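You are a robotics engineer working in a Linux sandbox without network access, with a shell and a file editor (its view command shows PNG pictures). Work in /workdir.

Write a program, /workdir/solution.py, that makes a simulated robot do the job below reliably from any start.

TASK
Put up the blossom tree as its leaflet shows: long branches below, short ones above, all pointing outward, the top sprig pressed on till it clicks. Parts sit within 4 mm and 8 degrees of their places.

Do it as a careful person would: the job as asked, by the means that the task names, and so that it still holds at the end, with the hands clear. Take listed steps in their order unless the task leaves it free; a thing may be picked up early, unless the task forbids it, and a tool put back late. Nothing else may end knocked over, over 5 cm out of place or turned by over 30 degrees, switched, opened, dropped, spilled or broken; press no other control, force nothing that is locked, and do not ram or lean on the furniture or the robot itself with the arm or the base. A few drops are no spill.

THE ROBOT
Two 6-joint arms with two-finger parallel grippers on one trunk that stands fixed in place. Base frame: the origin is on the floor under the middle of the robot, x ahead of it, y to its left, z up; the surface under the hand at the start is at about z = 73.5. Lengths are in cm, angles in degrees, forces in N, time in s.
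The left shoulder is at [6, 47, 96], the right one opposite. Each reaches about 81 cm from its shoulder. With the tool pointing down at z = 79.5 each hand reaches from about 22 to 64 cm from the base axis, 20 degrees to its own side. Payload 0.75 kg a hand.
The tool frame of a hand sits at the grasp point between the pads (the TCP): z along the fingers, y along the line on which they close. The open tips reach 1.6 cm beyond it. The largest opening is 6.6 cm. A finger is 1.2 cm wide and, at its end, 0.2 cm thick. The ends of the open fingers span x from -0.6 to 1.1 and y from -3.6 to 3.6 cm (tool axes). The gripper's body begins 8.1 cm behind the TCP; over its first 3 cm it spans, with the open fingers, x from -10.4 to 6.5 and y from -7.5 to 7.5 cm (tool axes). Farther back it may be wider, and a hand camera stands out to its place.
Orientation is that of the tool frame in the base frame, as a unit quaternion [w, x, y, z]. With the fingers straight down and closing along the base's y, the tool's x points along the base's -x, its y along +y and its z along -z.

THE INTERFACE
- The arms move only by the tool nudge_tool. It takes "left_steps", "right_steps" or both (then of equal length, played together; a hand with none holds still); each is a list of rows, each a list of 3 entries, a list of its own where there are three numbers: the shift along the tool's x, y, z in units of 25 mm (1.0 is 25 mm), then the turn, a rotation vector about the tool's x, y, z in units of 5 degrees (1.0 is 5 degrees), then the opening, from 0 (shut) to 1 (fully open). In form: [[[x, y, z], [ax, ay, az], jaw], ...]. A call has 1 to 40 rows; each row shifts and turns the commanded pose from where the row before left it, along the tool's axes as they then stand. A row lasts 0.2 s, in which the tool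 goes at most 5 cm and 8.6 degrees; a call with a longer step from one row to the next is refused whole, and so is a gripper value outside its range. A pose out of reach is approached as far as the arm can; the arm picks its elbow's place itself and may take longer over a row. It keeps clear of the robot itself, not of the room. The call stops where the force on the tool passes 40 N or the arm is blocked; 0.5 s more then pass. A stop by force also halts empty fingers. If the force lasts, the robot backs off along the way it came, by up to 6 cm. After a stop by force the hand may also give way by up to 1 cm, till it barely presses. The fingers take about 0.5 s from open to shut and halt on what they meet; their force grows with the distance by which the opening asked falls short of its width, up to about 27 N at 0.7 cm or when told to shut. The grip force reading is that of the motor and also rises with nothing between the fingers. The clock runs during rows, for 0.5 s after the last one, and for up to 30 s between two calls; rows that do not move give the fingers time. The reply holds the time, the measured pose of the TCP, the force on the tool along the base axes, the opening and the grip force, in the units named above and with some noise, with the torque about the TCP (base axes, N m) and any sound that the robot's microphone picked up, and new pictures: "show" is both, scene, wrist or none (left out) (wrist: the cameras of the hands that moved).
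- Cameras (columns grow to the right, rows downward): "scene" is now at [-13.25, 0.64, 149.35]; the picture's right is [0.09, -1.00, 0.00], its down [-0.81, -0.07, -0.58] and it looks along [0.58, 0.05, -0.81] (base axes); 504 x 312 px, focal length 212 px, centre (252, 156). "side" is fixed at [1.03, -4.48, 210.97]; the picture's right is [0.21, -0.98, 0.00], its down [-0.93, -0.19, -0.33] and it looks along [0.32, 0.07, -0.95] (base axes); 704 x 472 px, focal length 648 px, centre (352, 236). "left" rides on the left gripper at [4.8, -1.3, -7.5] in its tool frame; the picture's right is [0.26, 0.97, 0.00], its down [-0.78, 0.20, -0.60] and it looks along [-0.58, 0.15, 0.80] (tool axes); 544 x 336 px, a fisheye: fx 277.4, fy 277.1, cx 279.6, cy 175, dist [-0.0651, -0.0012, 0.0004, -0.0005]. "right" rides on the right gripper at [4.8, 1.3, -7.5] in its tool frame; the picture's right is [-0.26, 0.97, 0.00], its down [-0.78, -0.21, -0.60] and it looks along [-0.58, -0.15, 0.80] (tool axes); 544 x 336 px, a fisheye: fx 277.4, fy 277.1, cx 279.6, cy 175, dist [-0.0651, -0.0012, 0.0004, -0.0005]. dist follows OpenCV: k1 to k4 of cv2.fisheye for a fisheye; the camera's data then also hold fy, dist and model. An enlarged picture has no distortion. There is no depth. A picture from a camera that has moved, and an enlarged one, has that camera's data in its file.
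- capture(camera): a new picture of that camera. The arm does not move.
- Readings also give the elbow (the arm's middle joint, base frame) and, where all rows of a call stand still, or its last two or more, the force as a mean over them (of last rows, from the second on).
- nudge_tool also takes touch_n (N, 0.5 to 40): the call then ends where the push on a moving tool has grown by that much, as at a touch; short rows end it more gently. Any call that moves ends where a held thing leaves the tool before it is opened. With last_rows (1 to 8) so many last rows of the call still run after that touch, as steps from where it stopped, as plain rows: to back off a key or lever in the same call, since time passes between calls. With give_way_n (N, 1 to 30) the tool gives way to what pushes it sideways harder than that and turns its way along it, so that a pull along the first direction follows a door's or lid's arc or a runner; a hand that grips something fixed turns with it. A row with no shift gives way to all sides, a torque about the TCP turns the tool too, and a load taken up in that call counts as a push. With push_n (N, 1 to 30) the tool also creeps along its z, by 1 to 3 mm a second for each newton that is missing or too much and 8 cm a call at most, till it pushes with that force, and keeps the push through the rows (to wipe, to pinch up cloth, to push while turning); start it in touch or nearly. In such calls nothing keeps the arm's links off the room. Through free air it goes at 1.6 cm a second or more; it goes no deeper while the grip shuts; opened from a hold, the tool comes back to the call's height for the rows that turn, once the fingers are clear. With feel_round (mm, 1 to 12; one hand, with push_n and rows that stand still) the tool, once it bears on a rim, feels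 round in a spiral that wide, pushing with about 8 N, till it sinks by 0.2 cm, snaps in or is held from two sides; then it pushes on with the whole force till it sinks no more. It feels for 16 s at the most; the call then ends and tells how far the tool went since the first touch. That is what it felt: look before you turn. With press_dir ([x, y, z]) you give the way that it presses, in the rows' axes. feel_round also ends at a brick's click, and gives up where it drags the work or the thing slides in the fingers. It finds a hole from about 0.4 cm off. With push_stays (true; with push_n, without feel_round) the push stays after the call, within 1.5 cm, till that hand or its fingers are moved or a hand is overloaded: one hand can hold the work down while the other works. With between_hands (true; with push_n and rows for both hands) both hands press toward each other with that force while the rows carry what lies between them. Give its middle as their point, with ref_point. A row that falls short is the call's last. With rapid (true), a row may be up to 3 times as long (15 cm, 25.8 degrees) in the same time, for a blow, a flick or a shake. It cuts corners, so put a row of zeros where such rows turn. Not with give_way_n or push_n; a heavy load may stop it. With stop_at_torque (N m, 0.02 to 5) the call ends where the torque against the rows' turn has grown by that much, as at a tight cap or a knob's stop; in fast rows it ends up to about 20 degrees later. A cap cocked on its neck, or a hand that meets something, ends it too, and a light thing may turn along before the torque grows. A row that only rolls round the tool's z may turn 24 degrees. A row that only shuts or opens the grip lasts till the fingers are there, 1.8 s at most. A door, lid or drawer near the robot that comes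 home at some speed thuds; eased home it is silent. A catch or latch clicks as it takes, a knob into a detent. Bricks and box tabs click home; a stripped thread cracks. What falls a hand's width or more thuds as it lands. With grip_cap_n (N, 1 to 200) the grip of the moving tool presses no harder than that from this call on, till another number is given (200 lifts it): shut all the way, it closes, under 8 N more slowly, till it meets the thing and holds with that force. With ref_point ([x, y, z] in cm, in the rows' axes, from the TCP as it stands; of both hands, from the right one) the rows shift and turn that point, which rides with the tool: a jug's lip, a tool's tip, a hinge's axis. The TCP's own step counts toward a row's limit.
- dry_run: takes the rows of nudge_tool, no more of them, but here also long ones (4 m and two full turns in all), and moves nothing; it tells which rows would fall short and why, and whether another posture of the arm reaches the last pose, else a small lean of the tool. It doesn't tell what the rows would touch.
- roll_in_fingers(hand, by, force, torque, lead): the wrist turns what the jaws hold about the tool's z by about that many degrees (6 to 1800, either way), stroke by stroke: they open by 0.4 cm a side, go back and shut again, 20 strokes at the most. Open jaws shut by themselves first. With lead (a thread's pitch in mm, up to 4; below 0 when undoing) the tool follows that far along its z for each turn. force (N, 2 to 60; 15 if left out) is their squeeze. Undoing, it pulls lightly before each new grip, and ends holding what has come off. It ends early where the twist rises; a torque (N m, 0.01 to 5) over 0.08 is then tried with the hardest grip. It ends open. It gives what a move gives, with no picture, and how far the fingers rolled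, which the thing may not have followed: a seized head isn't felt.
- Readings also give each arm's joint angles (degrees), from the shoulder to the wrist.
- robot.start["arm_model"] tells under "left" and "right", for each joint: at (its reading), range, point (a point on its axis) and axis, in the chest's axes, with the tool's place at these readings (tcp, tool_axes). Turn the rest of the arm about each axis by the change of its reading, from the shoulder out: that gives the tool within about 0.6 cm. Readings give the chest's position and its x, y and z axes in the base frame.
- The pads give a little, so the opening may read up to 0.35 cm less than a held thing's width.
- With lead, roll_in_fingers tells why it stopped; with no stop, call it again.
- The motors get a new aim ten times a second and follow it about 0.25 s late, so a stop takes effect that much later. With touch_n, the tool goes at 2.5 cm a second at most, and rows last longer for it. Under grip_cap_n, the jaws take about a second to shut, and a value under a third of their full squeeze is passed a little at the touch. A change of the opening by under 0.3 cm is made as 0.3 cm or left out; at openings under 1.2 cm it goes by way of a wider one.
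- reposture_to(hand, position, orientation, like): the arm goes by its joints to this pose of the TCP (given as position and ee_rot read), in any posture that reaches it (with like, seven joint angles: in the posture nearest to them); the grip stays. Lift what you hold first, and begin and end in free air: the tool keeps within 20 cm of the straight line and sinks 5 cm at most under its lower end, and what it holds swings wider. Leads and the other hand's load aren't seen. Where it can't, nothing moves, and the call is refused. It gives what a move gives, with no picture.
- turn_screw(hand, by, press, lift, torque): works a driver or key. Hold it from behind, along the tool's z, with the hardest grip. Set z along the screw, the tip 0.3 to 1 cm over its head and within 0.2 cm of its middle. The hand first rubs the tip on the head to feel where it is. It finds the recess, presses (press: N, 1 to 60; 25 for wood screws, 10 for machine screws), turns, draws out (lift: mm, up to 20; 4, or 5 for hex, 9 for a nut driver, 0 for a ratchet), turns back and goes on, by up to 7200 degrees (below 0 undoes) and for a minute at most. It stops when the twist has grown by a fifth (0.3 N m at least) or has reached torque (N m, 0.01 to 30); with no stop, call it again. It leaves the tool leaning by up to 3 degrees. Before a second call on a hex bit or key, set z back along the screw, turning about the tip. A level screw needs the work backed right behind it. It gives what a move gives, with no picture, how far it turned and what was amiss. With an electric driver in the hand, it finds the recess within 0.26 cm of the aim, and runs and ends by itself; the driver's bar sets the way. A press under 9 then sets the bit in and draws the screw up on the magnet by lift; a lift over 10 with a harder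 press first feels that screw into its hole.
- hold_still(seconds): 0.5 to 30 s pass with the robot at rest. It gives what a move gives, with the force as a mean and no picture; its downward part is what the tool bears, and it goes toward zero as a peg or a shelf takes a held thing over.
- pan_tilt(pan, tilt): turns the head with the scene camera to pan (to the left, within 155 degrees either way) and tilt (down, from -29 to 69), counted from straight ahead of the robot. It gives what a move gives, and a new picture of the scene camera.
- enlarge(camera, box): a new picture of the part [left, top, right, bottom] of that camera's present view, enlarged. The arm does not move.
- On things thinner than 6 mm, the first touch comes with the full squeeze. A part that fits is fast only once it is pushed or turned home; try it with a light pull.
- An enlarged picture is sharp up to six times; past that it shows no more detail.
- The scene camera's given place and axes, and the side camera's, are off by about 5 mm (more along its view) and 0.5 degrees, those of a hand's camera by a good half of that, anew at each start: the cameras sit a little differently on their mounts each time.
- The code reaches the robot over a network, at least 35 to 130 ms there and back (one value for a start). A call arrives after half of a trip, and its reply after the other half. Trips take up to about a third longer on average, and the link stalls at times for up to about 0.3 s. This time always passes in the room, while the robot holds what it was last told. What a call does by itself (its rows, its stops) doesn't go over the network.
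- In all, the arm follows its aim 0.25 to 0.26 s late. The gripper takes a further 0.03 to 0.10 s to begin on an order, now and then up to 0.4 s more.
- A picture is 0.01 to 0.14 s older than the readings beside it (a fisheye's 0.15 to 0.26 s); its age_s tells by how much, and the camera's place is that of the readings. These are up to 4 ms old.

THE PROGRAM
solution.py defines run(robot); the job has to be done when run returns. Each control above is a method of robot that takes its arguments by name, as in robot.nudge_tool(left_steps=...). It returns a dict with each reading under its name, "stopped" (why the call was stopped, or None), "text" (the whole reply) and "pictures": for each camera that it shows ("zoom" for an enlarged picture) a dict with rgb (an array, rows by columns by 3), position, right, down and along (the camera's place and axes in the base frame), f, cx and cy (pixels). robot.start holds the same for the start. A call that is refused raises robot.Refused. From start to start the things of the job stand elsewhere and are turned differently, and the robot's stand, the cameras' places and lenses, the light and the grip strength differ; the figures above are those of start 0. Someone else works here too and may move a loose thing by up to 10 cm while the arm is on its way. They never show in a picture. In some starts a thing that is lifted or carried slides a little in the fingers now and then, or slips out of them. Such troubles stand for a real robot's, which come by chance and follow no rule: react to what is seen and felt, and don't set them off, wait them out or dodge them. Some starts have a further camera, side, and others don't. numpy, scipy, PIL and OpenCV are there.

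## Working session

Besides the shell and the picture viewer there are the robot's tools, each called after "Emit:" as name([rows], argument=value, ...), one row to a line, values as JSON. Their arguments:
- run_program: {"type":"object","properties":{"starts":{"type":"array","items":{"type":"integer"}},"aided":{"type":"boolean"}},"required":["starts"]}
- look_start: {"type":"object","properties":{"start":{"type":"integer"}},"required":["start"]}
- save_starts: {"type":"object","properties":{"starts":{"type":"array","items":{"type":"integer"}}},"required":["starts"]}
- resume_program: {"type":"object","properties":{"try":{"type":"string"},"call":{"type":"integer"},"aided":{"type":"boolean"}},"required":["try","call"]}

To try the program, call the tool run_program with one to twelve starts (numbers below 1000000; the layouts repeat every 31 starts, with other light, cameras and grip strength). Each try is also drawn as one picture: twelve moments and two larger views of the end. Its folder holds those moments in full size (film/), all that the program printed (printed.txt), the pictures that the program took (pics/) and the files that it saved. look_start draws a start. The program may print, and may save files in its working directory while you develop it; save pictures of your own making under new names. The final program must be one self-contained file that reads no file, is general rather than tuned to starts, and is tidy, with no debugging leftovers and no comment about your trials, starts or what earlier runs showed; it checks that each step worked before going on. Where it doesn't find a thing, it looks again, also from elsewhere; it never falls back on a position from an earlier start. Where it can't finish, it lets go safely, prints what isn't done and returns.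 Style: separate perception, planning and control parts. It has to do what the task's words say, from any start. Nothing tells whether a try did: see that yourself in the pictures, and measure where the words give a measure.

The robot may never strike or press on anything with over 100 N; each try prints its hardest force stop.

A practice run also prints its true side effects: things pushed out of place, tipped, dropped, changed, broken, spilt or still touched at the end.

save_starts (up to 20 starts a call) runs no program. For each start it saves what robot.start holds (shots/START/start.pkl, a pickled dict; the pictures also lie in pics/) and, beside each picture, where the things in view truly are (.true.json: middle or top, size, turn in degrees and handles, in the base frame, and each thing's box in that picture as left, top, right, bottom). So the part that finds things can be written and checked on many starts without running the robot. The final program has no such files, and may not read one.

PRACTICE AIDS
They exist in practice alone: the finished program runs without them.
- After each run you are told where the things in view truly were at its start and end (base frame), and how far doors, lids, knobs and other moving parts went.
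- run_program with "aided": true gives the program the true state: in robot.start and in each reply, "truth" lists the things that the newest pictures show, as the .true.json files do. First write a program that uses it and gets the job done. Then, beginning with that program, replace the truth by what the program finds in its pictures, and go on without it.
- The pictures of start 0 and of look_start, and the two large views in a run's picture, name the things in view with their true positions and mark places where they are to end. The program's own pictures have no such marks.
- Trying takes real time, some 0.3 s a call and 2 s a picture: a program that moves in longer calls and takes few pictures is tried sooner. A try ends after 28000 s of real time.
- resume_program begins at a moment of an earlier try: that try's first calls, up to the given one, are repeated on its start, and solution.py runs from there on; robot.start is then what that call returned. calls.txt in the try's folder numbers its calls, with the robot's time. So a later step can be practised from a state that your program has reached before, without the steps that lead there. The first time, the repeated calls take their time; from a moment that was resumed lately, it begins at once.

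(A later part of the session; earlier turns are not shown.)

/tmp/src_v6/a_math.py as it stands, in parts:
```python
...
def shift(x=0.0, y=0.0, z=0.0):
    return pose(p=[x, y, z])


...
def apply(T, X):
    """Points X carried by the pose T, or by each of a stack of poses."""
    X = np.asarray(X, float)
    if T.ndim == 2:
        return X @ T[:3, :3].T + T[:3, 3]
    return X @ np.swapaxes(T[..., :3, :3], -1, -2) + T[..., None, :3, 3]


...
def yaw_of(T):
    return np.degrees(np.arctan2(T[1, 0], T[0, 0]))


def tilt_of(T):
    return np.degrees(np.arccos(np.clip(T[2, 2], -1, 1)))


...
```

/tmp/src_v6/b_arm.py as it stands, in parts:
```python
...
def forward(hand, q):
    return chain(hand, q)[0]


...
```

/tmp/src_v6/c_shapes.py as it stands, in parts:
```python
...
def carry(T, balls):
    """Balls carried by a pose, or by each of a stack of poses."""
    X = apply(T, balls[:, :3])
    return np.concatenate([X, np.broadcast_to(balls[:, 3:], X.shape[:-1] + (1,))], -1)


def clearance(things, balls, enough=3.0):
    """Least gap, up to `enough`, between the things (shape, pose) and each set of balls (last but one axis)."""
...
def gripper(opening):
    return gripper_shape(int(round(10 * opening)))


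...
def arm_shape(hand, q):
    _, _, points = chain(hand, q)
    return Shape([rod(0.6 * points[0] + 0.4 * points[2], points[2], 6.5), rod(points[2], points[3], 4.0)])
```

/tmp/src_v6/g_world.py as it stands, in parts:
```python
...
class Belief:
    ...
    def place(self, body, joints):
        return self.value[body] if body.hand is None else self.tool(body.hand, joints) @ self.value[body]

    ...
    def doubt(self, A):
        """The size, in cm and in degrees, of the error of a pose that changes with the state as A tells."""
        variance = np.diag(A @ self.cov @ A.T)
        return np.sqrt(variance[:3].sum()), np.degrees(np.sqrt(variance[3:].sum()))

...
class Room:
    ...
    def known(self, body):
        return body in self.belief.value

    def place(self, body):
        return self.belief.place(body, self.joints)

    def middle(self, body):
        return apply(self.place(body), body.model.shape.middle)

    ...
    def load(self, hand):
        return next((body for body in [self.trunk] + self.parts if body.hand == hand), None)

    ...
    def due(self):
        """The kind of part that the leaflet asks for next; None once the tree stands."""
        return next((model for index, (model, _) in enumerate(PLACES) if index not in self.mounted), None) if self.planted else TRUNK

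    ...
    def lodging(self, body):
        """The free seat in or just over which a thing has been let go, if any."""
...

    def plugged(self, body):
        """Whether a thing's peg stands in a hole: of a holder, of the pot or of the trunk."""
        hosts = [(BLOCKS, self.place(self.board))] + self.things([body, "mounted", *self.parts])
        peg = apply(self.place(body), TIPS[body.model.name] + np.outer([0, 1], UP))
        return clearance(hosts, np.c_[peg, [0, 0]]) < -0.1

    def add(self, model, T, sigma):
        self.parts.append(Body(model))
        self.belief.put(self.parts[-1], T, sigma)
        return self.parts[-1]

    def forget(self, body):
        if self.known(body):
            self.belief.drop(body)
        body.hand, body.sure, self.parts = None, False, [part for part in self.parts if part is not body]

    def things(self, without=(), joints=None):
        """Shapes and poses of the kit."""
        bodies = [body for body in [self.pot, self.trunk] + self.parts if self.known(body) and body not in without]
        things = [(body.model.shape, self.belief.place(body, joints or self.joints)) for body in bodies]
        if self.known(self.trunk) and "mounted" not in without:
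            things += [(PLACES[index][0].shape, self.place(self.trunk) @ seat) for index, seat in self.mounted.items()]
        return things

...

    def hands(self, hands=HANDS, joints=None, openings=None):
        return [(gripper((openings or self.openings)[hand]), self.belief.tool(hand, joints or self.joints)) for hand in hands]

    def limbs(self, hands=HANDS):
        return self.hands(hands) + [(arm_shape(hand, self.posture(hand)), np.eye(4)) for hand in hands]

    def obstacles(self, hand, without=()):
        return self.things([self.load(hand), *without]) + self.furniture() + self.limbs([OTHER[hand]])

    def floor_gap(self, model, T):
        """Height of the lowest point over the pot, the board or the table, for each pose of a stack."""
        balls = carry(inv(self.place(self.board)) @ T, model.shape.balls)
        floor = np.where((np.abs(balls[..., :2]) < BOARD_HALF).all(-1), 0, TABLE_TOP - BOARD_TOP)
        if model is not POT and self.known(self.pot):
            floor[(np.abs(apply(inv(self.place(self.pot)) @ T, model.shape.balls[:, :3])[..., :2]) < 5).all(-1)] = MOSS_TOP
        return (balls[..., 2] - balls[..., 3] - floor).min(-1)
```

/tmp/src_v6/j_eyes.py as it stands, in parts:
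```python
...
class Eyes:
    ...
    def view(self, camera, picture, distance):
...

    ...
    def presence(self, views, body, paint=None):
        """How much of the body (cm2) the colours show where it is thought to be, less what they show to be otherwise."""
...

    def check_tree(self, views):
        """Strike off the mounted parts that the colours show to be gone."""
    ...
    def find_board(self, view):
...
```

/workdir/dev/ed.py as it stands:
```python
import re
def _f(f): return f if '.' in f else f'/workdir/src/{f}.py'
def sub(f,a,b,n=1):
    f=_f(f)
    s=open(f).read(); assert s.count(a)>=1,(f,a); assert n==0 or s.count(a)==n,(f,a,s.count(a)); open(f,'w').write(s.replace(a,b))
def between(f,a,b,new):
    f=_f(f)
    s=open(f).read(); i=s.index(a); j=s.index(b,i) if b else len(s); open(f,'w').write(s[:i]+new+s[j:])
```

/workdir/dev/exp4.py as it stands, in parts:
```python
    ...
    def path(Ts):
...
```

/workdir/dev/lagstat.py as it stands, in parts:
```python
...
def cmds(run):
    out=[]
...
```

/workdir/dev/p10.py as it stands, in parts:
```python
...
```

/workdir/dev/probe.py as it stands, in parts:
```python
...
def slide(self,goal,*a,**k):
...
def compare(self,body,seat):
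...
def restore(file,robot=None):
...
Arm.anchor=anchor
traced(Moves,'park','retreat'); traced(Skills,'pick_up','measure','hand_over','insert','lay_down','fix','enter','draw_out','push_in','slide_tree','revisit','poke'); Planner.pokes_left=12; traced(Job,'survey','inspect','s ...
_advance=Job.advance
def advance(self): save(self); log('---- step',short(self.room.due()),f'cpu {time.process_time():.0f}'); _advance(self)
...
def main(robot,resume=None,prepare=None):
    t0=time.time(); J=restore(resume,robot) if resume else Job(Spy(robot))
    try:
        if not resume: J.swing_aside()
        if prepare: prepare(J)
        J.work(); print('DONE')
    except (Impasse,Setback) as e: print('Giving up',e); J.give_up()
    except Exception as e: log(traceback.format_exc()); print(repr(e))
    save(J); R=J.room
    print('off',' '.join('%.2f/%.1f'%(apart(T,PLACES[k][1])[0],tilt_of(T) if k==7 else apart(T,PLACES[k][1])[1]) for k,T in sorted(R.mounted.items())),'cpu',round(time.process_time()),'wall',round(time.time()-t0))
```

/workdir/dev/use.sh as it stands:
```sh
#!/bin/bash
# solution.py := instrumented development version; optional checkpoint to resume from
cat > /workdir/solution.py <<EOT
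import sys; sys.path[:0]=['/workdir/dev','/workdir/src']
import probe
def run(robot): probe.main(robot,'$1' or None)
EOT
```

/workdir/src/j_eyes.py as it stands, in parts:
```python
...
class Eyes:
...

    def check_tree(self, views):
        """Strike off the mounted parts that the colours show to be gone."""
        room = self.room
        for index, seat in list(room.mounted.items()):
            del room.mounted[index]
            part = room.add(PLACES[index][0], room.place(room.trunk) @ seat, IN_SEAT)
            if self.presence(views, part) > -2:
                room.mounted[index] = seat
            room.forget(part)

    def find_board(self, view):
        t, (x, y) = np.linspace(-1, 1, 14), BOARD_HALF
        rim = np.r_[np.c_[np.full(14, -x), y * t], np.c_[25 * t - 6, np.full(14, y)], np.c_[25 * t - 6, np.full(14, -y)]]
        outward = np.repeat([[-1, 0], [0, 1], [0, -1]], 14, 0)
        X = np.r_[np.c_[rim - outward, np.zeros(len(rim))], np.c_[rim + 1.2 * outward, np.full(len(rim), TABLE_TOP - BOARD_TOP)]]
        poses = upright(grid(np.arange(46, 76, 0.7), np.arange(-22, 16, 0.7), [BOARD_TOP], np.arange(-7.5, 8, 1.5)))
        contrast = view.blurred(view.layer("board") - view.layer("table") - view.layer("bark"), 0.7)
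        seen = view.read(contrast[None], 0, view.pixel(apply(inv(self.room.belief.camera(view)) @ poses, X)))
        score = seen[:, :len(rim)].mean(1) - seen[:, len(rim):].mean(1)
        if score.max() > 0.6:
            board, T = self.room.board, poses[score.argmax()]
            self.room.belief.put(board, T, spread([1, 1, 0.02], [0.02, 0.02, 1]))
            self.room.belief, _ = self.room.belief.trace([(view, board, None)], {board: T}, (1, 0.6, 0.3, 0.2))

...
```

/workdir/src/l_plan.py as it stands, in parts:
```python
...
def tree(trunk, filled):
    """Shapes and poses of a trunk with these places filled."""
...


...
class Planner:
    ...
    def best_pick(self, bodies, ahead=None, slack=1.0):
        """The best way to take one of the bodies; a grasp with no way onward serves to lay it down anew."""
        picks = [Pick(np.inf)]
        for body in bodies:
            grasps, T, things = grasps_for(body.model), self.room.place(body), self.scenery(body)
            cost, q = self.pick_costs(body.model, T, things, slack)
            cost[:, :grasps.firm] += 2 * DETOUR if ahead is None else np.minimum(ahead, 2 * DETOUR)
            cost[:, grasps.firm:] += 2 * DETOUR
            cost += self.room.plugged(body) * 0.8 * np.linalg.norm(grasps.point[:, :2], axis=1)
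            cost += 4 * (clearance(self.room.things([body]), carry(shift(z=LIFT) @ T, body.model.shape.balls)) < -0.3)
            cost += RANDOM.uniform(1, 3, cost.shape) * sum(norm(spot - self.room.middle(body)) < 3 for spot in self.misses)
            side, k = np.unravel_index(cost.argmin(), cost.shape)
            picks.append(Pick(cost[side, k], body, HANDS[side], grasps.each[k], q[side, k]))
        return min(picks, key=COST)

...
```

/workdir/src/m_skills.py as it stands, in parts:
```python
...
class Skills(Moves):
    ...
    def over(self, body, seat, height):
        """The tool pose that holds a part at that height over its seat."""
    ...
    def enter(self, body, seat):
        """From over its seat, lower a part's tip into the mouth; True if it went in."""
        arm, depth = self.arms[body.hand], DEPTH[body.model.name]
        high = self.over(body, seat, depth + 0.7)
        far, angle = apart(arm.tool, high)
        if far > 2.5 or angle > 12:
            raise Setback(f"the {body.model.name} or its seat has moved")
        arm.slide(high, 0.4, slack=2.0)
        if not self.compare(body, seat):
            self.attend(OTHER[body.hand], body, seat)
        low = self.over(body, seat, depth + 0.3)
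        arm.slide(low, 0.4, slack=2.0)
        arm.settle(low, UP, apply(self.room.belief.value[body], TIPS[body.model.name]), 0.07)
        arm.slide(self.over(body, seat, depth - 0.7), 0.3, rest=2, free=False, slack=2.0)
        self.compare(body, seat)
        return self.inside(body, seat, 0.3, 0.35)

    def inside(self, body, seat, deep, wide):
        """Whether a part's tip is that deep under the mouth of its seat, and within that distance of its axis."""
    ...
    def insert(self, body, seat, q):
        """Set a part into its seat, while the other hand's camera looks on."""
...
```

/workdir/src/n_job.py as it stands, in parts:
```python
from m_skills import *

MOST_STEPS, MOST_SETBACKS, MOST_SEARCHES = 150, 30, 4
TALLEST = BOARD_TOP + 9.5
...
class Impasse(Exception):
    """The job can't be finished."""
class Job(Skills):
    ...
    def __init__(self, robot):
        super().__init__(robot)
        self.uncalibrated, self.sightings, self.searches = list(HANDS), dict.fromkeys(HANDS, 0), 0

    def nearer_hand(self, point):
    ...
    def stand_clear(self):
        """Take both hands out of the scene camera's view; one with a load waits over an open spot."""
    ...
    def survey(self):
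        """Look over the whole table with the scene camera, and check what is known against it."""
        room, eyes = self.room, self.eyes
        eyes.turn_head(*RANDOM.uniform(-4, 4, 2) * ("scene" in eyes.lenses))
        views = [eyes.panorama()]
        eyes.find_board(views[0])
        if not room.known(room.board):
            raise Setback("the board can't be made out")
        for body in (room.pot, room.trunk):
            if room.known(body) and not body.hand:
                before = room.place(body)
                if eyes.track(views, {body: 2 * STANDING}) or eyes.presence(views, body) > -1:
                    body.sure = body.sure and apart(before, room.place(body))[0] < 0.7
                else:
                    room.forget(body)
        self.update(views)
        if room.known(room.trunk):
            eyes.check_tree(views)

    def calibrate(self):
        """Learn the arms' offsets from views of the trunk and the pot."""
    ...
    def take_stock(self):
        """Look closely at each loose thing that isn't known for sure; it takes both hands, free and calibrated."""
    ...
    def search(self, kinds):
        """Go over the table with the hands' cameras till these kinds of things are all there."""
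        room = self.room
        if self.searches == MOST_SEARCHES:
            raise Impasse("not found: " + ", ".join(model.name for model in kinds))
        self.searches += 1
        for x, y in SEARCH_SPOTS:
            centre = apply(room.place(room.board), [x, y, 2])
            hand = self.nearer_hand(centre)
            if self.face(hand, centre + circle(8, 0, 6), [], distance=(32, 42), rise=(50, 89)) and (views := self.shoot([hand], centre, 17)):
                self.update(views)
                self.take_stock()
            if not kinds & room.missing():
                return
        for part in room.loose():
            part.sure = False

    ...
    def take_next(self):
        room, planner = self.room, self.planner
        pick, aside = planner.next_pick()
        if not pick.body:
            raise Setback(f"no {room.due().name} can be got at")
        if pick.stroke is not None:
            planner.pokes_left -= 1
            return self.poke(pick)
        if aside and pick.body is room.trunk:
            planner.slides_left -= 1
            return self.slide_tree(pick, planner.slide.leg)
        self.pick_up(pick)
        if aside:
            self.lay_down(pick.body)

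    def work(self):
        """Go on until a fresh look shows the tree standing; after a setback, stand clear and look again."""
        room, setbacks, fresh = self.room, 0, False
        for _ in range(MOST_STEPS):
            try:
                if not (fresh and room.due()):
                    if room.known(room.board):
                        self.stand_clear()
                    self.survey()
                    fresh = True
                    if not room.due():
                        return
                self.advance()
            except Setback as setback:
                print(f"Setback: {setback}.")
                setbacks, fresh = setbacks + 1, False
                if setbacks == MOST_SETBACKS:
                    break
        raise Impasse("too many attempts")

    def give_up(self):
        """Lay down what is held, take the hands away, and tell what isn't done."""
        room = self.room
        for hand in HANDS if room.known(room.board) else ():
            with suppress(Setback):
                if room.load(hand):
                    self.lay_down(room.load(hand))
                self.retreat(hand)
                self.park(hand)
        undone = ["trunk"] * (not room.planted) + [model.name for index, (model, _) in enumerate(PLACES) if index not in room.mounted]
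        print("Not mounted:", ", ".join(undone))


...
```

```bash
cd /workdir && sed -n '356,396p' runs/031_start106/log.txt | grep -v "obs \|force" | cut -c1-130; ls runs/031_start106/ck | sort -n | tr '\n' ' '; cat > /tmp/t3.py <<'EOF'
import sys; sys.path.insert(0,'/workdir/dev')
from p10 import *
for n in (472,541,627,638,667,692):
    R=probe.restore(f'/workdir/runs/031_start106/ck/{n}.pkl').room; T=R.place(R.trunk)
    print(n,T[:2,3],round(yaw_of(T)),round(tilt_of(T),1),{k:apply(T@s,PLACES[k][0].shape.middle)[:2] for k,s in R.mounted.items()},[(b.model.name,R.middle(b),b.sure,R.lodging(b) and R.lodging(b).index,(inv(T)@R.place(b))[:3,3]) for b in R.parts if b.model is LONG])
EOF
dev/py /tmp/t3.py; ls runs/031_start106/ov | grep "^054\|^062"
```

```text
[472 910s] insert short  [  37   50   36  -14   68 -121]
[478 933s]  offset [-0.04  0.15  2.88] [2.9 0.2 1. ] F [-5.1, -4.1, -1.1]
[478 933s]  enter short 
[482 935s]   offset [ 0.1  -0.22  2.57] [0.5 0.6 0.3] F [-11.0, -8.3, -2.5]
[487 944s]   settle 0.38 0.5d -> 0.48 0.7d in 4
[488 946s]   slide enter [ 0.15 -0.16 -0.47] 0.7d F [8.3, 7.1, 2.4]
[491 946s]   offset [-0.32  0.06  1.96] [0.1 3.9 0.7] F [8.3, 7.1, 2.4]
[491 946s]  enter short 
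[495 948s]   offset [ 0.09 -0.12  2.57] [ 0.1  0.9 -0.2] F [10.1, 8.7, -0.7]
[500 957s]   settle 0.11 0.3d -> 0.18 0.4d in 4
[504 959s]   offset [ 0.05 -0.    1.7 ] [ 0.3 -0.1  0.1] F [8.7, 8.0, 0.9]
[504 959s]  enter short 
[508 961s]   offset [0.07 0.08 2.95] [0.6 0.  0.3] F [-9.6, -8.9, -1.8]
[512 968s]   settle 0.42 0.7d -> 0.07 0.3d in 3
[513 970s]   slide enter [ 0.37 -0.17 -0.39] 0.6d F [9.2, 8.4, -0.1]
[516 970s]   offset [0.13 0.13 1.86] [ 0.5 -0.1 -0.1] F [9.2, 8.4, -0.1]
[516 970s]  enter short 
[517 972s]   slide enter [ 0.27 -0.12 -0.36] 0.5d F [-11.5, -8.6, -1.9]
[520 972s]   offset [0.03 0.11 3.17] [ 0.6  0.2 -0.2] F [-11.5, -8.6, -1.9]
[521 974s]   slide enter [ 0.33 -0.05 -0.3 ] 0.2d F [9.5, 6.7, 1.4]
[525 982s]   settle 0.45 0.2d -> 0.05 0.4d in 4
[529 984s]   offset [ 0.06 -0.02  1.73] [ 0.3 -0.1 -0.6] F [10.8, 9.0, 1.3]
[529 984s]  SETBACK the short does not go in
165.pkl 177.pkl 199.pkl 212.pkl 232.pkl 246.pkl 281.pkl 290.pkl 302.pkl 326.pkl 334.pkl 347.pkl 372.pkl 380.pkl 392.pkl 404.pkl 425.pkl 434.pkl 460.pkl 472.pkl 541.pkl 548.pkl 627.pkl 638.pkl 652.pkl 667.pkl 688.pkl 712.pkl 734.pkl 742.pkl 765.pkl 778.pkl 791.pkl 804.pkl 829.pkl 837.pkl 878.pkl 472 [57.1 -9.4] 86 0.2 {3: array([64.8, -2.7]), 2: array([ 63.8, -17.1]), 0: array([50.4, -1.6]), 1: array([ 49.4, -16. ]), 4: array([57.9, -3.5])} []
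541 [57.1 -9.3] 86 0.2 {3: array([64.8, -2.6]), 2: array([ 63.9, -17. ]), 0: array([50.4, -1.7]), 4: array([57.9, -3.5])} []
627 [57.1 -9.3] 86 0.2 {3: array([64.8, -2.6]), 2: array([ 63.9, -17. ]), 0: array([50.4, -1.7]), 4: array([57.9, -3.4])} [('long', array([ 52.6, -17. ,  85.5]), np.True_, None, array([-3.4,  1.6,  6.6])), ('long', array([ 66.8, -13.6,  85.4]), np.True_, None, array([-1.2, -5.1,  6.9]))]
638 [58.6 -8.6] 102 0.7 {3: array([64.3, -0. ]), 2: array([ 67.3, -14.1]), 0: array([50.2, -3. ]), 4: array([57.9, -2.8]), 1: array([ 53.2, -17.1])} [('long', array([ 66.8, -13.6,  85.4]), np.True_, None, array([-3., -3.,  7.]))]
667 [58.6 -8.5] 102 1.0 {3: array([64.4,  0. ]), 2: array([ 67.4, -14.1]), 0: array([50.3, -2.9]), 4: array([58. , -2.7]), 1: array([ 53.2, -17.1])} [('long', array([ 67.2, -13.7,  86. ]), np.True_, None, array([-3.2, -3.2,  8. ]))]
0541_parts.jpg
0541_pot.jpg
0541_trunk.jpg
0545_short.jpg
0623_parts.jpg
0627_parts.jpg
0629_trunk.jpgTraceback (most recent call last):
  File "/tmp/t3.py", line 4, in <module>
    R=probe.restore(f'/workdir/runs/031_start106/ck/{n}.pkl').room; T=R.place(R.trunk)
      ~~~~~~~~~~~~~^^^^^^^^^^^^^^^^^^^^^^^^^^^^^^^^^^^^^^^^^^
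  File "/workdir/dev/probe.py", line 142, in restore
    S['calls']=int(os.path.basename(file)[:-4]); J=U(open(file,'rb')).load()
                                                     ~~~~^^^^^^^^^^^
FileNotFoundError: [Errno 2] No such file or directory: '/workdir/runs/031_start106/ck/692.pkl'
```

```bash
cd /workdir && sed -n '84,160p;196,316p' src/j_eyes.py
```

```text
            score = agreement(model, shots, T[None], 0.15)[0] + 0.5 * matched - 0.15 * open_ + (prior or self.gravity(model))(T[None])[0]
            fits.append((score, model, T, np.array([matched, open_])))
        return max(fits, key=lambda fit: fit[0])

    def near(self, belief, views, body, screens):
        """The best pose for a body within its doubt."""
        model, T = body.form, belief.place(body, views[-1].joints)
        middle, A = apply(T, model.shape.middle), belief.sway(views[-1], body)
        doubt = A @ belief.cov @ A.T + np.diag(spread(0.06, 0.4) ** 2)
        firmness = np.linalg.inv(doubt)

        def prior(poses):
            d = np.c_[apply(poses, [model.shape.middle])[:, 0] - middle, rotvec(poses[:, :3, :3] @ T[:3, :3].T)]
            return -0.4 * np.sqrt(np.einsum("ni,ij,nj->n", d, firmness, d) + 4)

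        fit = self.best_fit(views, [(model, T)], screens, prior)
        if fit[3][0] < 0.78 * fit[3][1]:
            for view, camera in self.shots(views):
                view.uncover()
                view.cover(self.fronts(view, [body]), camera, apply(inv(camera), middle)[2] - 1, -0.05)
            steps = RANDOM.multivariate_normal(np.zeros(6), doubt, 2000) * RANDOM.uniform(0, 2, (2000, 1))
            poses = jiggle(np.repeat(T[None], len(steps), 0), model.shape.middle, steps)
            poses, _ = climb(model, self.shots(views), poses, prior, np.minimum(np.sqrt(np.diag(doubt)), spread(0.5, 9)), 15)
            fit = max(fit, self.best_fit(views, [(model, guess) for guess in poses[:3]], screens, prior), key=lambda fit: fit[0])
        return fit[2]

    def observe(self, views, *bodies):
        """Refine the poses of bodies from views; returns those that were found where they were thought to be."""
        room = self.room
        if not views:
            return []
        for body in bodies:
            body.form = body.model
            if body.model is SPRIG and body.hand:
                body.form = SPRIG.squeezed(room.belief.value[body][1, :3], min((room.openings[body.hand] + 0.1) / CAP_WIDTH, 1))
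        screens = {body: self.screens(views, [body]) for body in bodies}
        guesses = {body: self.near(room.belief, views, body, screens[body]) for body in bodies}
        pairs = [(view, body, hides) for body in bodies for view, hides in zip(views, screens[body])]
        while pairs:
            belief, lengths = room.belief.trace(pairs, guesses)
            good = (lengths[:, 0] > 0.35 * lengths[:, 1]) & (lengths[:, 0] > 1)
            for body in bodies:
                own = np.array([pair[1] is body for pair in pairs])
                matched, open_ = lengths[own].sum(0)
                good &= ~own | (matched > max(GOOD_MATCH * open_, LEAST_EDGE[body.model.name]))
            if good.all():
                room.belief = belief
                break
            pairs = [pair for pair, keep in zip(pairs, good) if keep]
        return [body for body in bodies if any(pair[1] is body for pair in pairs)]

    def track(self, views, doubts):
        """Observe bodies that may each have moved by some doubt, or by much more if need be; True if all were seen."""
        before = self.room.belief
        seen = list(doubts)
        for _ in range(2):
            self.room.belief = before.copy()
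            for body, sigma in doubts.items():
                self.room.belief.loosen(body, sigma * (1 if body in seen else 4), body.grasp.point if body.hand else None)
            seen = self.observe(views, *doubts)
            if len(seen) == len(doubts):
                return True
        return False

    def track_in_seat(self, views, body, seat):
        """Observe a part that has been let go in a seat, where only its height is in doubt; True if it was seen there."""
        host = self.room.host(body.model)
        if not self.track(views, {host: STANDING}):
            return False
        self.room.belief.tie(body, host, seat, IN_SEAT)
        return bool(self.observe(views, body))

    def presence(self, views, body, paint=None):
        """How much of the body (cm2) the colours show where it is thought to be, less what they show to be otherwise."""
        self.clear_known(views, [body])
        return agreement(body.model, self.shots(views), self.room.place(body)[None], 0.15, paint)[0] if views else 0.0


    def gravity(self, model):
        def prior(T):
            gap = 0 * T[:, 0, 0] if model is TRUNK and self.room.planted else self.room.floor_gap(model, T)
            return -3 * np.maximum(-gap - 0.3, 0) - 1.5 * np.clip(gap - 0.3, 0, 3)
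        return prior

    def clear_known(self, views, without=(), decoy=PRINTED_BLOSSOMS):
        """Take what is known, and the leaflet's pictures of the kit, out of the search."""
        for view, camera in self.shots(views):
            view.uncover()
            view.cover(self.fronts(view, without) + [(decoy, self.room.place(self.room.board))], camera)

    def adopt(self, views, body, fit, sigma):
        """Take a fitted pose for the body's, if its edges bear that out."""
        _, _, T, (matched, open_) = fit
        self.room.belief.put(body, T, sigma)
        return matched > GOOD_MATCH * open_ and bool(self.observe(views, body))

    def find_pot(self, views):
        pot, shots = self.room.pot, self.shots(views)
        self.room.forget(pot)
        self.clear_known(views, decoy=LEAFLET)
        for spot in patches(shots, "moss", self.field([MOSS_TOP]), 3, 2):
            around = np.arange(-3, 3.1, 0.5)
            poses = upright(grid(spot[0] + around, spot[1] + around, [BOARD_TOP], np.arange(-45, 45, 5)))
            poses, _ = climb(POT, shots, poses, lambda T: 0, spread([0.5, 0.5, 0], [0, 0, 6]), 15)
            fit = self.best_fit(views, [(POT, T) for T in poses[:2]], self.screens(views, [pot]))
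            level = upright([[*fit[2][:2, 3], BOARD_TOP, yaw_of(fit[2])]])[0]
            if self.adopt(views, pot, (0, POT, level, fit[3]), spread([0.6, 0.6, 0.03], [0.1, 0.1, 4])):
                return
        self.room.forget(pot)

    def trunk_guesses(self, shots):
        """Likely poses of the trunk, standing or lying, where its sockets show."""
        spots = patches(shots, "socket", self.field([3, 6, 9, 12] if len(shots) > 1 else [8]), 0.7, 7)
        if not spots:
            return []
        spot, around, poses = np.median(spots, 0), np.arange(-4, 4.1, 1), []
        standing, lying = np.array([turn(2, yaw) for yaw in range(0, 360, 8)]), all_turns()[np.abs(all_turns()[:, 2, 2]) < 0.6]
        for turns, offsets in ((standing, around), (lying, around[1::2])):
            resting = self.resting(TRUNK, turns, spot, shots[0][1][:3, 3])
            poses += list(climb(TRUNK, shots, np.concatenate([shift(x, y) @ resting for x, y in grid(offsets, offsets)]), self.gravity(TRUNK))[0][:2])
        poses = np.array([climb(TRUNK, shots, (T @ turn(2, 90 * k))[None], self.gravity(TRUNK), keep=6)[0][0] for T in poses for k in range(4)])
        return poses[np.argsort(-agreement(TRUNK, shots, poses, 0.15))[:5]]

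    def find_trunk(self, views):
        room = self.room
        room.forget(room.trunk)
        for potted in [True] * (room.planted and room.known(room.pot)) + [False]:
            self.clear_known(views, decoy=LEAFLET)
            poses = room.place(room.pot) @ np.array(TRUNK_SEATS) if potted else self.trunk_guesses(self.shots(views))
            if len(poses):
                fit = self.best_fit(views, [(TRUNK, T) for T in poses], self.screens(views, [room.trunk, "mounted"]))
                if self.adopt(views, room.trunk, fit, spread(0.5, 4)):
                    room.planted = potted
                    return
                room.forget(room.trunk)

    def hanging(self, point, spot):
        """Poses in all orientations with a point of the thing at the spot."""
        poses = all_turns().copy()
        poses[:, :3, 3] = spot - apply(poses, [point])[:, 0]
        return poses

    def holder_guesses(self, shots, model, spot):
        """The likeliest pose of a branch in a holder with its blossoms near the spot, if the colours allow one."""
        stands = self.room.place(self.room.board) @ STANDS
        score = agreement(model, shots, stands, 0.4) - 99 * (np.linalg.norm(apply(stands, [model.heart])[:, 0] - spot, axis=1) > 8)
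        return [(model, stands[score.argmax()])] if model is not SPRIG and score.max() > 0 else []

    def nearby_guesses(self, shots, model, T):
        """Likely poses of a part that was thought to lie so."""
        poses = [T, *climb(model, shots, T[None], self.gravity(model), keep=6)[0][:2]]
        return [(model, guess) for guess in poses] + self.holder_guesses(shots, model, apply(T, model.heart))

    def blossom_guesses(self, shots, spot):
        """For each kind of part, likely poses with its blossoms at the spot."""
        guesses = []
        for model in (LONG, SHORT, SPRIG):
            poses = self.hanging(model.heart, spot) if len(shots) > 1 else self.resting(model, all_turns(), spot, shots[0][1][:3, 3])
            guesses += [(model, T) for T in climb(model, shots, poses, self.gravity(model))[0][:3]] + self.holder_guesses(shots, model, spot)
        return guesses

    def peg_guesses(self, shots, spot):
        poses = self.hanging([0, 0, -BRANCH_PEG / 2], spot)
        return [(model, T) for model in (LONG, SHORT) for T in climb(model, shots, poses, self.gravity(model), spread(0.2, 9))[0][:2]]

    def find_parts(self, views, centre=None, radius=7.5):
        """Find the loose parts that aren't known for sure: all from one far view, or those round a point from close views.

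        A part is sure once close views bear its edges out, and for as long as no view's colours speak against it."""
        room, shots, close = self.room, self.shots(views), centre is not None
        for part in room.loose():
            part.sure = part.sure and self.presence(views, part) > -1
        old = [(part, room.place(part)) for part in room.loose() if not (part.sure or close and norm(room.middle(part) - centre) > radius)]
        X = centre + grid(*[np.arange(-radius, radius, 0.5)] * 3) if close else self.field([2])
        X = X[(np.linalg.norm((X - centre)[:, :2], axis=1) < radius) & (X[:, 2] > TABLE_TOP)] if close else X
        for part, _ in old:
            room.forget(part)
        self.clear_known(views)
        lots, found = [self.nearby_guesses(shots, part.model, T) for part, T in old], []
        for _ in range(2):
            lots += [self.blossom_guesses(shots, spot) for spot in patches(shots, "bloom", X, 1.5, 3 if close else 12)]
            lots += [self.peg_guesses(shots, spot) for spot in patches(shots, "peg", X, 0.35, 2 * close)]
            screens = self.screens(views, [])
            for _, model, T, (matched, open_) in sorted((self.best_fit(views, lot, screens) for lot in lots), key=lambda fit: -fit[0]):
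                whole, blossoms = (agreement(model, shots, T[None], 0.15, paint)[0] for paint in (None, "bloom"))
                sharp = matched > max(0.8 * open_, 2.5 * LEAST_EDGE[model.name])
                if whole > 1.5 and blossoms > 0.3 - 1.3 * sharp and clearance(room.things(), carry(T, model.shape.balls), 0) > -0.9:
                    found.append(room.add(model, T, spread(0.4, 6)))
                    for view, camera in shots:
                        view.cover([(model.shape, T)], camera)
            lots = []
            self.clear_known(views)
        for part, T in old:
            likely = max(agreement(part.model, shots, T[None], 0.15, paint)[0] for paint in (None, "bloom")[:1 + close]) > -1
            if likely and clearance(room.things(), carry(T, part.model.shape.balls), 0) > -0.5:
                room.add(part.model, T, spread(0.4, 6))
        for part in found:
            part.sure = close and bool(self.observe(views, part))
```

```bash
cd /workdir && cat > /tmp/t4.py <<'EOF'
import cv2,numpy as np
a=cv2.imread('/workdir/runs/031_start106/ov/0541_parts.jpg'); print(a.shape)
h,w=a.shape[:2]; cv2.imwrite('/tmp/v.png',cv2.resize(a,(900,int(900*h/w))))
EOF
dev/py /tmp/t4.py; sed -n '1,83p' src/j_eyes.py | grep -n -A14 "def fronts\|def panorama"; grep -n -A24 "^def agreement" src/f_vision.py
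```

```text
(590, 1142, 3)
55:    def panorama(self):
56-        """The whole table in one sharp view, joined from enlarged tiles of the scene camera."""
57-        spots = self.spots("scene", grid([22, 82], [-48, 40], [74, 84]))
58-        low, high = np.maximum(spots.min(0), 0), np.minimum(spots.max(0), self.lenses["scene"]["rgb"].shape[1::-1])
59-        corners = grid(*[np.linspace(a, b - size, int(np.ceil((b - a) / (size - 1)))).astype(int) for a, b, size in zip(low, high, TILE)])
60-        tiles = [self.enlarge("scene", np.r_[corner, corner + TILE]) for corner in corners]
61-        centres = np.array([[tile["cx"], tile["cy"]] for tile in tiles])
62-        centre = centres.max(0)
63-        size = (centre - centres.min(0) + tiles[0]["rgb"].shape[1::-1]).astype(int)
64-        rgb = np.zeros((size[1], size[0], 3), np.uint8)
65-        for tile, offset in zip(tiles, centre - centres):
66-            cv2.warpAffine(tile["rgb"], np.c_[np.eye(2), offset], size.tolist(), rgb, cv2.INTER_LINEAR, cv2.BORDER_TRANSPARENT)
67-        return self.view("scene", {**tiles[0], "rgb": rgb, "cx": centre[0], "cy": centre[1]}, 98)
68-
69-    def shots(self, views):
--
72:    def fronts(self, view, without):
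73-        """What may stand in front of a thing in this view."""
74-        return self.room.things(without, view.joints) + self.room.hands(HANDS, view.joints, view.openings)
75-
76-    def screens(self, views, without):
77-        return [view.screen(self.fronts(view, without) + [(BLOCKS, self.room.place(self.room.board))], camera) for view, camera in self.shots(views)]
78-
79-    def best_fit(self, views, guesses, screens, prior=None):
80-        """Of guesses (model, pose), the one whose edges and colours suit best: score, model, pose, and edge lengths."""
81-        shots, fits = self.shots(views), []
82-        for model, T in guesses:
83-            T, (matched, open_) = snap(model, shots, T, screens)
184:def agreement(model, shots, T, blur, paint=None):
185-    """How well (cm2) the colours in the shots, or just one, suit the model at each pose of a stack."""
186-    points, layers, weights = model.looks
187-    total = np.zeros(len(T))
188-    for view, camera in shots:
189-        for first in range(0, len(T), 2000):
190-            M = (inv(camera) @ T[first:first + 2000]).astype(np.float32)
191-            toward = -(apply(M, [model.shape.middle]) @ M[:, :3, :3])[:, 0]
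192-            side = (toward @ model.SIDES.T).argmax(1)
193-            X = points[side] @ np.swapaxes(M[:, :3, :3], 1, 2) + M[:, None, :3, 3]
194-            uv = view.centre.astype(np.float32) + np.float32(view.f) * X[..., :2] / np.maximum(X[..., 2:], 1)
195-            counted = True if paint is None else layers[side] == PAINTS.index(paint)
196-            total[first:first + 2000] += (view.read(view.evidence(blur), layers[side], uv) * counted).sum(1) * weights[side]
197-    return total / len(shots)
198-
199-
200-def jiggle(T, about, steps):
201-    """Each pose shifted and turned, about a point of the thing, by its row of steps."""
202-    out, pivot = T.copy(), apply(T, [about])[:, 0]
203-    out[:, :3, :3] = rot(steps[:, 3:]) @ T[:, :3, :3]
204-    out[:, :3, 3] = pivot + steps[:, :3] - out[:, :3, :3] @ about
205-    return out
206-
207-
208-def distinct(model, T, score, count, gap):
```

View /tmp/v.png

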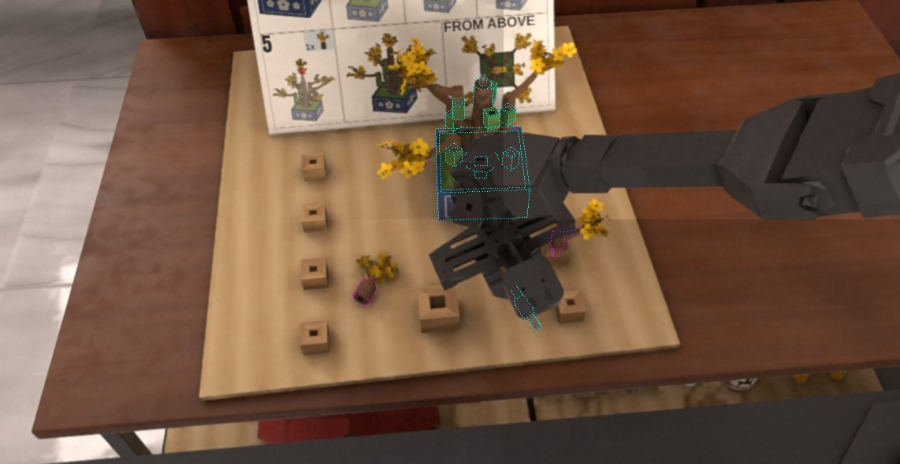

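```bash
cd /workdir && grep -n -A15 "def cover\|def screen" src/f_vision.py | cut -d- -f2- ; tail -8 runs/031_start108/log.txt | cut -c1-150; grep -n -B6 "SETBACK.*reach that" runs/031_start107/log.txt | grep -v "obs " | cut -c1-140
```

```text
95:    def screen(self, things, camera):
        """A test of which points, in the camera's frame, lie behind or inside the things."""
        depth = self.depth(things, camera, -0.05)[None]

        def hides(Y):
            inside = clearance(things, np.c_[apply(camera, Y), np.zeros(len(Y))][:, None], 0.0) < -0.15
            return inside | (self.read(depth, 0, self.pixel(Y)[None])[0] < Y[:, 2] - 0.3)
        return hides

    def uncover(self):
        self.covered, self.maps = np.zeros(self.chance.shape[1:], bool), {}

107:    def cover(self, things, camera, nearer_than=900, swell=0.25):
        """Take the pixels of things already known out of the search."""
        self.covered, self.maps = self.covered | (self.depth(things, camera, swell) < nearer_than), {}

    def evidence(self, blur):
        """Maps of how well each pixel suits a point of each paint of the kit, then a point beside that paint."""
        if blur not in self.maps:
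            hidden = self.layer("finger") + 0.6 * self.layer("bloom") + 0.6 * self.layer("hole")
            stack = np.concatenate([np.minimum(2 * self.chance[:KIT_PAINTS] - 1 + hidden, 1), -self.chance[:KIT_PAINTS]])
            stack[PAINTS.index("peg")] += 0.7 * self.layer("holder")
            stack[:, self.covered] = 0
            for image in stack:
                image[...] = self.blurred(image, blur)
            stack[:, [0, -1]] = stack[:, :, [0, -1]] = 0
            self.maps[blur] = stack
        return self.maps[blur]
[91 210s] Traceback (most recent call last):
  File "/workdir/dev/probe.py", line 165, in main
    if prepare: prepare(J)
                ~~~~~~~^^^
  File "/workdir/dev/t_poke.py", line 14, in prepare
    n=min((x for x in R.loose() if x.model is b.model),key=lambda x:norm(R.middle(x)-apply(pick.end,b.model.shape.middle)))
ValueError: min() iterable argument is empty

225-[304 598s] pick_up long left site2 cost 4.3
227-[307 606s]  settle 0.13 0.5d -> 0.13 0.5d in 0
228-[308 608s]  slide come_up [ 0.06  0.24 -0.03] 0.5d F [-2.0, 0.8, 4.1]
229-[309 611s]  shut left 0.95 12.9
230-[309 611s]  draw_out long
231:[309 611s]   SETBACK the left arm can't reach that far
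--
245-[328 636s] pick_up long left site2 cost 5.6
247-[331 649s]  settle 0.16 0.8d -> 0.16 0.8d in 0
248-[332 650s]  slide come_up [ 0.03  0.07 -0.07] 0.5d F [-3.5, 2.0, 4.3]
249-[333 654s]  shut left 0.94 16.3
250-[333 654s]  draw_out long
251:[333 654s]   SETBACK the left arm can't reach that far
```

```bash
cd /workdir && grep -n -A14 "def depth" src/f_vision.py | cut -d- -f2-; grep -n "parts\|inspect\|poke" runs/031_start108/log.txt | tail -5 | cut -c1-150; cat > /tmp/t5.py <<'EOF'
import pickle,numpy as np
np.set_printoptions(precision=0,suppress=True)
f=open('/workdir/runs/031_start107/cmds.pkl','rb')
while True:
    try: c=pickle.load(f)
    except EOFError: break
    if c['call'] in (308,332,355,356): print(c['call'],np.degrees(c['read']))
EOF
dev/py /tmp/t5.py; grep -n -A12 "^def along\|^def line" src/h_motion.py | cut -d- -f2-
```

```text
84:    def depth(self, things, camera, swell=0.0):
        """A rough map of the distance to the things (shape, pose)."""
        depth = np.full(self.chance.shape[1:], 999, np.float32)
        balls = np.concatenate([np.zeros((0, 4))] + [carry(inv(camera) @ T, shape.balls) for shape, T in things])
        balls = balls[balls[:, 2] > balls[:, 3] + 3]
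        balls = balls[np.argsort(-balls[:, 2])]
        spots = np.round((self.pixel(balls[:, :3]) + 0.5) * self.shrink - 0.5).astype(int)
        for spot, (_, _, z, radius) in zip(spots.tolist(), balls):
            cv2.circle(depth, spot, int(max(radius + swell, 0) * self.f / z * self.shrink), z, -1)
        return depth

    def screen(self, things, camera):
        """A test of which points, in the camera's frame, lie behind or inside the things."""
        depth = self.depth(things, camera, -0.05)[None]

43:[80 181s]  parts sp[ 61 -18]/92 sure 8 of 8
45:[80 181s] poke sprig right site0 cost 2.3
49:[87 205s] inspect sprig
50:[91 210s]  parts  sure 7 of 7
55:  File "/workdir/dev/t_poke.py", line 14, in prepare
308 [  42.   23.  129.   66.  -15. -118.]
332 [  41.   22.  129. -112.   15.   58.]
355 [ 43.  23. 148.  19. -45. -70.]
109:def lineage(node):
    return [] if node is None else [node[0]] + lineage(node[1])


def straighten(path, free):
    for last in range(len(path) - 1, 1, -1):
        if free(path[0], path[last]):
            return [path[0]] + straighten(path[last:], free)
    return path if len(path) < 3 else [path[0]] + straighten(path[1:], free)


120:def along(hand, q, poses):
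    """Joint angles that lead the tool from the posture q through the poses."""
    path = [q]
    for T in poses:
        path.append(nearest_posture(hand, T, path[-1]))


128:def line(hand, q, goal, step=0.6):
    """Joint angles along the straight way of the tool from the posture q to the pose goal."""
    T = forward(hand, q)
    far, angle = apart(T, goal)
    return along(hand, q, [blend(T, goal, t) for t in np.linspace(0, 1, 2 + int(max(far / step, angle / 3)))[1:]])
```

```bash
cd /workdir && for d in runs/029_* runs/027_*; do grep " parts " $d/log.txt | tail -1 | cut -c12-70; done | sort | uniq -c | sort -rn | cut -c1-90 | awk '{$2="";print}' | head -24; cat > /tmp/e6.py <<'EOF'
import sys; sys.path.insert(0,'/workdir/dev')
from ed import *
between('g_world','    def hands(self, hands=HANDS','    def obstacles(self','''    def limbs(self, hands=HANDS, joints=None, openings=None):
        """Shapes and poses of the hands and the arms, as they are or as they were at these readings."""
        postures = {hand: (joints or self.joints)[hand] + self.belief.value["joints", hand] for hand in hands}
        return ([(gripper((openings or self.openings)[hand]), forward(hand, q)) for hand, q in postures.items()]
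                + [(arm_shape(hand, q), np.eye(4)) for hand, q in postures.items()])

''')
sub('j_eyes','self.room.hands(HANDS, view.joints, view.openings)','self.room.limbs(HANDS, view.joints, view.openings)')
sub('g_world','''    def plugged(self, body):
''','''    def doubt(self, index):
        """Take a mounted part for one that has yet to be seen in its seat."""
        seat = self.mounted.pop(index)
        return self.add(PLACES[index][0], self.place(self.trunk) @ seat, IN_SEAT)

    def plugged(self, body):
''')
between('j_eyes','    def check_tree(self, views):','    def find_board(self','''    def check_tree(self, views):
        """Doubt the mounted parts that the colours speak against."""
        room = self.room
        for index, seat in list(room.mounted.items()):
            part = room.doubt(index)
            if self.presence(views, part) > -2:
                room.mounted[index] = seat
                room.forget(part)

''')
sub('j_eyes','''            part.sure = part.sure and self.presence(views, part) > -1
''','''            part.sure = part.sure and self.presence(views, part) > -1 and room.gap(part.model, room.place(part), [part]) > -0.9
''')
sub('j_eyes','clearance(room.things(), carry(T, model.shape.balls), 0) > -0.9','room.gap(model, T) > -0.9')
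sub('j_eyes','clearance(room.things(), carry(T, part.model.shape.balls), 0) > -0.5','room.gap(part.model, T) > -0.5')
sub('g_world','''    def floor_gap(self, model, T):
''','''    def gap(self, model, T, without=()):
        """How far a part that lies so stays from the rest of the kit."""
        return clearance(self.things(without), carry(T, model.shape.balls))

    def floor_gap(self, model, T):
''')
sub('l_plan','4 * (clearance(self.room.things([body]), carry(shift(z=LIFT) @ T, body.model.shape.balls)) < -0.3)','4 * (self.room.gap(body.model, shift(z=LIFT) @ T, [body]) < -0.3)')
sub('m_skills','''        arm.slide(self.over(body, seat, depth - 0.7), 0.3, rest=2, free=False, slack=2.0)
        self.compare(body, seat)
        return self.inside(body, seat, 0.3, 0.35)
''','''        for deep in (0.7, 1.2):
            arm.slide(self.over(body, seat, depth - deep), 0.3, rest=2, free=False, slack=2.0)
            self.compare(body, seat)
            if self.inside(body, seat, 0.3, 0.35) or not self.inside(body, seat, 0.1, 0.2):
                break
        return self.inside(body, seat, 0.3, 0.35)
''')
sub('n_job','MOST_STEPS, MOST_SETBACKS, MOST_SEARCHES = 150, 30, 4','MOST_STEPS, MOST_SETBACKS, MOST_SEARCHES, MOST_RECOUNTS = 150, 30, 4, 2')
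sub('n_job','''        self.uncalibrated, self.sightings, self.searches = list(HANDS), dict.fromkeys(HANDS, 0), 0
''','''        self.uncalibrated, self.sightings = list(HANDS), dict.fromkeys(HANDS, 0)
        self.surveyed, self.searches, self.recounts = False, 0, 0
''')
sub('n_job','''            eyes.check_tree(views)
''','''            eyes.check_tree(views)
        self.surveyed = True
''')
sub('n_job','''        self.searches += 1
''','''        self.searches, self.surveyed = self.searches + 1, False
''')
sub('n_job','''            planner.pokes_left -= 1
''','''            planner.pokes_left, self.surveyed = planner.pokes_left - 1, False
''')
between('n_job','    def work(self):','    def give_up(self):','''    def finished(self):
        """Whether the tree stands complete; a part that still lies about casts doubt on those of its kind on the tree."""
        room = self.room
        if room.due() or not room.parts or self.recounts == MOST_RECOUNTS:
            return not room.due()
        self.recounts += 1
        self.take_stock()
        for index in list(room.mounted):
            if any(part.sure and part.model is PLACES[index][0] for part in room.parts):
                room.doubt(index)
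        return False

    def work(self):
        """Go on until a fresh look shows the tree standing; after a setback, stand clear and look again."""
        room, setbacks = self.room, 0
        for _ in range(MOST_STEPS):
            try:
                if not (self.surveyed and room.due()):
                    if room.known(room.board):
                        self.stand_clear()
                    self.survey()
                    if self.finished():
                        return
                self.advance()
            except Setback as setback:
                print(f"Setback: {setback}.")
                setbacks, self.surveyed = setbacks + 1, False
                if setbacks == MOST_SETBACKS:
                    break
        raise Impasse("too many attempts")

''')
EOF
dev/py /tmp/e6.py; grep -n "\.hands(\|IN_SEAT =\|IN_SEAT,\|belief.tool(\|self.tool(" src/*.py dev/probe.py | cut -c1-170; sed -n 1,30p src/g_world.py
```

```text
14  sure 0 of 0
6  sure 0 of 0
src/g_world.py:81:        base = self.tool(view.camera, view.joints) @ camera_mount(view.camera) if view.camera in HANDS else view.given
src/g_world.py:85:        return self.value[body] if body.hand is None else self.tool(body.hand, joints) @ self.value[body]
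src/g_world.py:90:        A[:, self.span(body)] = twists(pose(self.tool(body.hand, joints)[:3, :3] if body.hand else None, middle), point)
src/g_world.py:117:            tool = self.tool(hand, joints)
src/j_eyes.py:6:STANDING, IN_SEAT = spread([0.15, 0.15, 0.03], [0.3, 0.3, 1]), spread([0.04, 0.04, 0.4], 1.5)
from f_vision import *

SHOT_SLACK, HOME = spread(0.03, 0.1), 0.25
TABLE = Shape([block([0, -40, TABLE_TOP - BOARD_TOP - 5], [36, 90, 5]), block([45, 0, 40], [12, 120, 60])])
ROBOT = Shape([block([-12, 0, 70], [30, 70, 13.5]), block([-10, 0, 110], [12, 18, 40], 2)])


def twists(F, point):
    """How a point moves and turns for each small step of the frame F along and about its own axes."""
    R = F[:3, :3]
    return np.block([[R, np.cross(R.T, point - F[:3, 3]).T], [np.zeros((3, 3)), R]])


class Body:
    """One thing of the kit, lying in the room or held in a hand."""

    def __init__(self, model):
        self.model = self.form = model
        self.hand, self.grasp, self.sure, self.failures = None, None, False, 0


class Lodging(NamedTuple):
    """A seat that a thing has entered, and how far the thing still stands out of it."""
    index: int
    seat: np.ndarray
    height: float


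class Belief:
    """An extended Kalman filter over the joints' offsets, the cameras' mounts and the things' poses."""
```

```bash
cd /workdir && sed -i "s/Planner.pokes_left=12/Planner.pokes_left=12; Job.recounts=0/; s/    t0=time.time(); J=restore(resume,robot) if resume else Job(Spy(robot))/    t0=time.time(); J=restore(resume,robot) if resume else Job(Spy(robot)); J.surveyed=False/" dev/probe.py && dev/use.sh /workdir/runs/031_start106/ck/829.pkl
```

```text
(no output)
```

Emit:
resume_program(try="031_start106", call=829)

```text
start 106: the program ran to its end; ended at 1665 s after 10 calls; force stops 0; side effects: none; picture: runs/032_start106/film.png
truly, at the start (base frame, cm): blue glazed pot middle [60.2, -7.2, 77.1], turned -3.0 degrees; tree trunk middle [41.0, -5.9, 82.7], turned -159.0 degrees; long branch middle [33.1, 19.9, 75.4], turned -119.0 degrees; long branch middle [42.4, 25.6, 75.3], turned 69.0 degrees; long branch middle [53.6, 7.1, 75.9], turned 97.0 degrees; long branch middle [63.9, 25.0, 75.8], turned 125.0 degrees; short branch middle [36.6, -24.6, 76.4], turned 86.0 degrees; short branch middle [43.8, -20.6, 78.7], turned -88.0 degrees; short branch middle [52.3, -20.4, 78.7], turned -88.0 degrees; top sprig middle [38.4, 5.0, 75.5], turned 92.0 degrees; blossom tree work board middle [59.9, -1.5, 75.4], turned -88.0 degrees
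truly, at the end (base frame, cm): blue glazed pot middle [57.2, -8.1, 77.1], turned 22.0 degrees; tree trunk middle [57.2, -8.1, 85.0], turned 112.0 degrees; long branch middle [38.1, -12.9, 76.0], turned -62.0 degrees; long branch middle [47.6, -4.1, 87.2], turned 157.0 degrees; long branch middle [61.2, 1.5, 86.6], turned 67.0 degrees; long branch middle [53.1, -17.7, 86.4], turned -113.0 degrees; short branch middle [55.2, -2.5, 91.5], turned 112.0 degrees; short branch middle [52.6, -11.9, 92.3], turned -138.0 degrees; short branch middle [63.1, -8.2, 91.9], turned 2.0 degrees; top sprig middle [49.0, 20.9, 75.5], turned 147.0 degrees
truly, parts that move: red gift box left front ear turns from 90 (shut) to 0 (open) degrees: -0 at the start, -0 to -0 on the way, -0 at the end; red gift box front wall turns from 90 (shut) to 0 (open) degrees: 0 at the start, 0 to 0 on the way, 0 at the end; red gift box right front ear turns from 90 (shut) to 0 (open) degrees: -0 at the start, -0 to -0 on the way, -0 at the end
NameError("name 'IN_SEAT' is not defined")
off 0.00/0.0 0.00/0.0 0.00/0.0 0.00/0.0 0.00/0.0 0.00/0.0 cpu 3 wall 10
```

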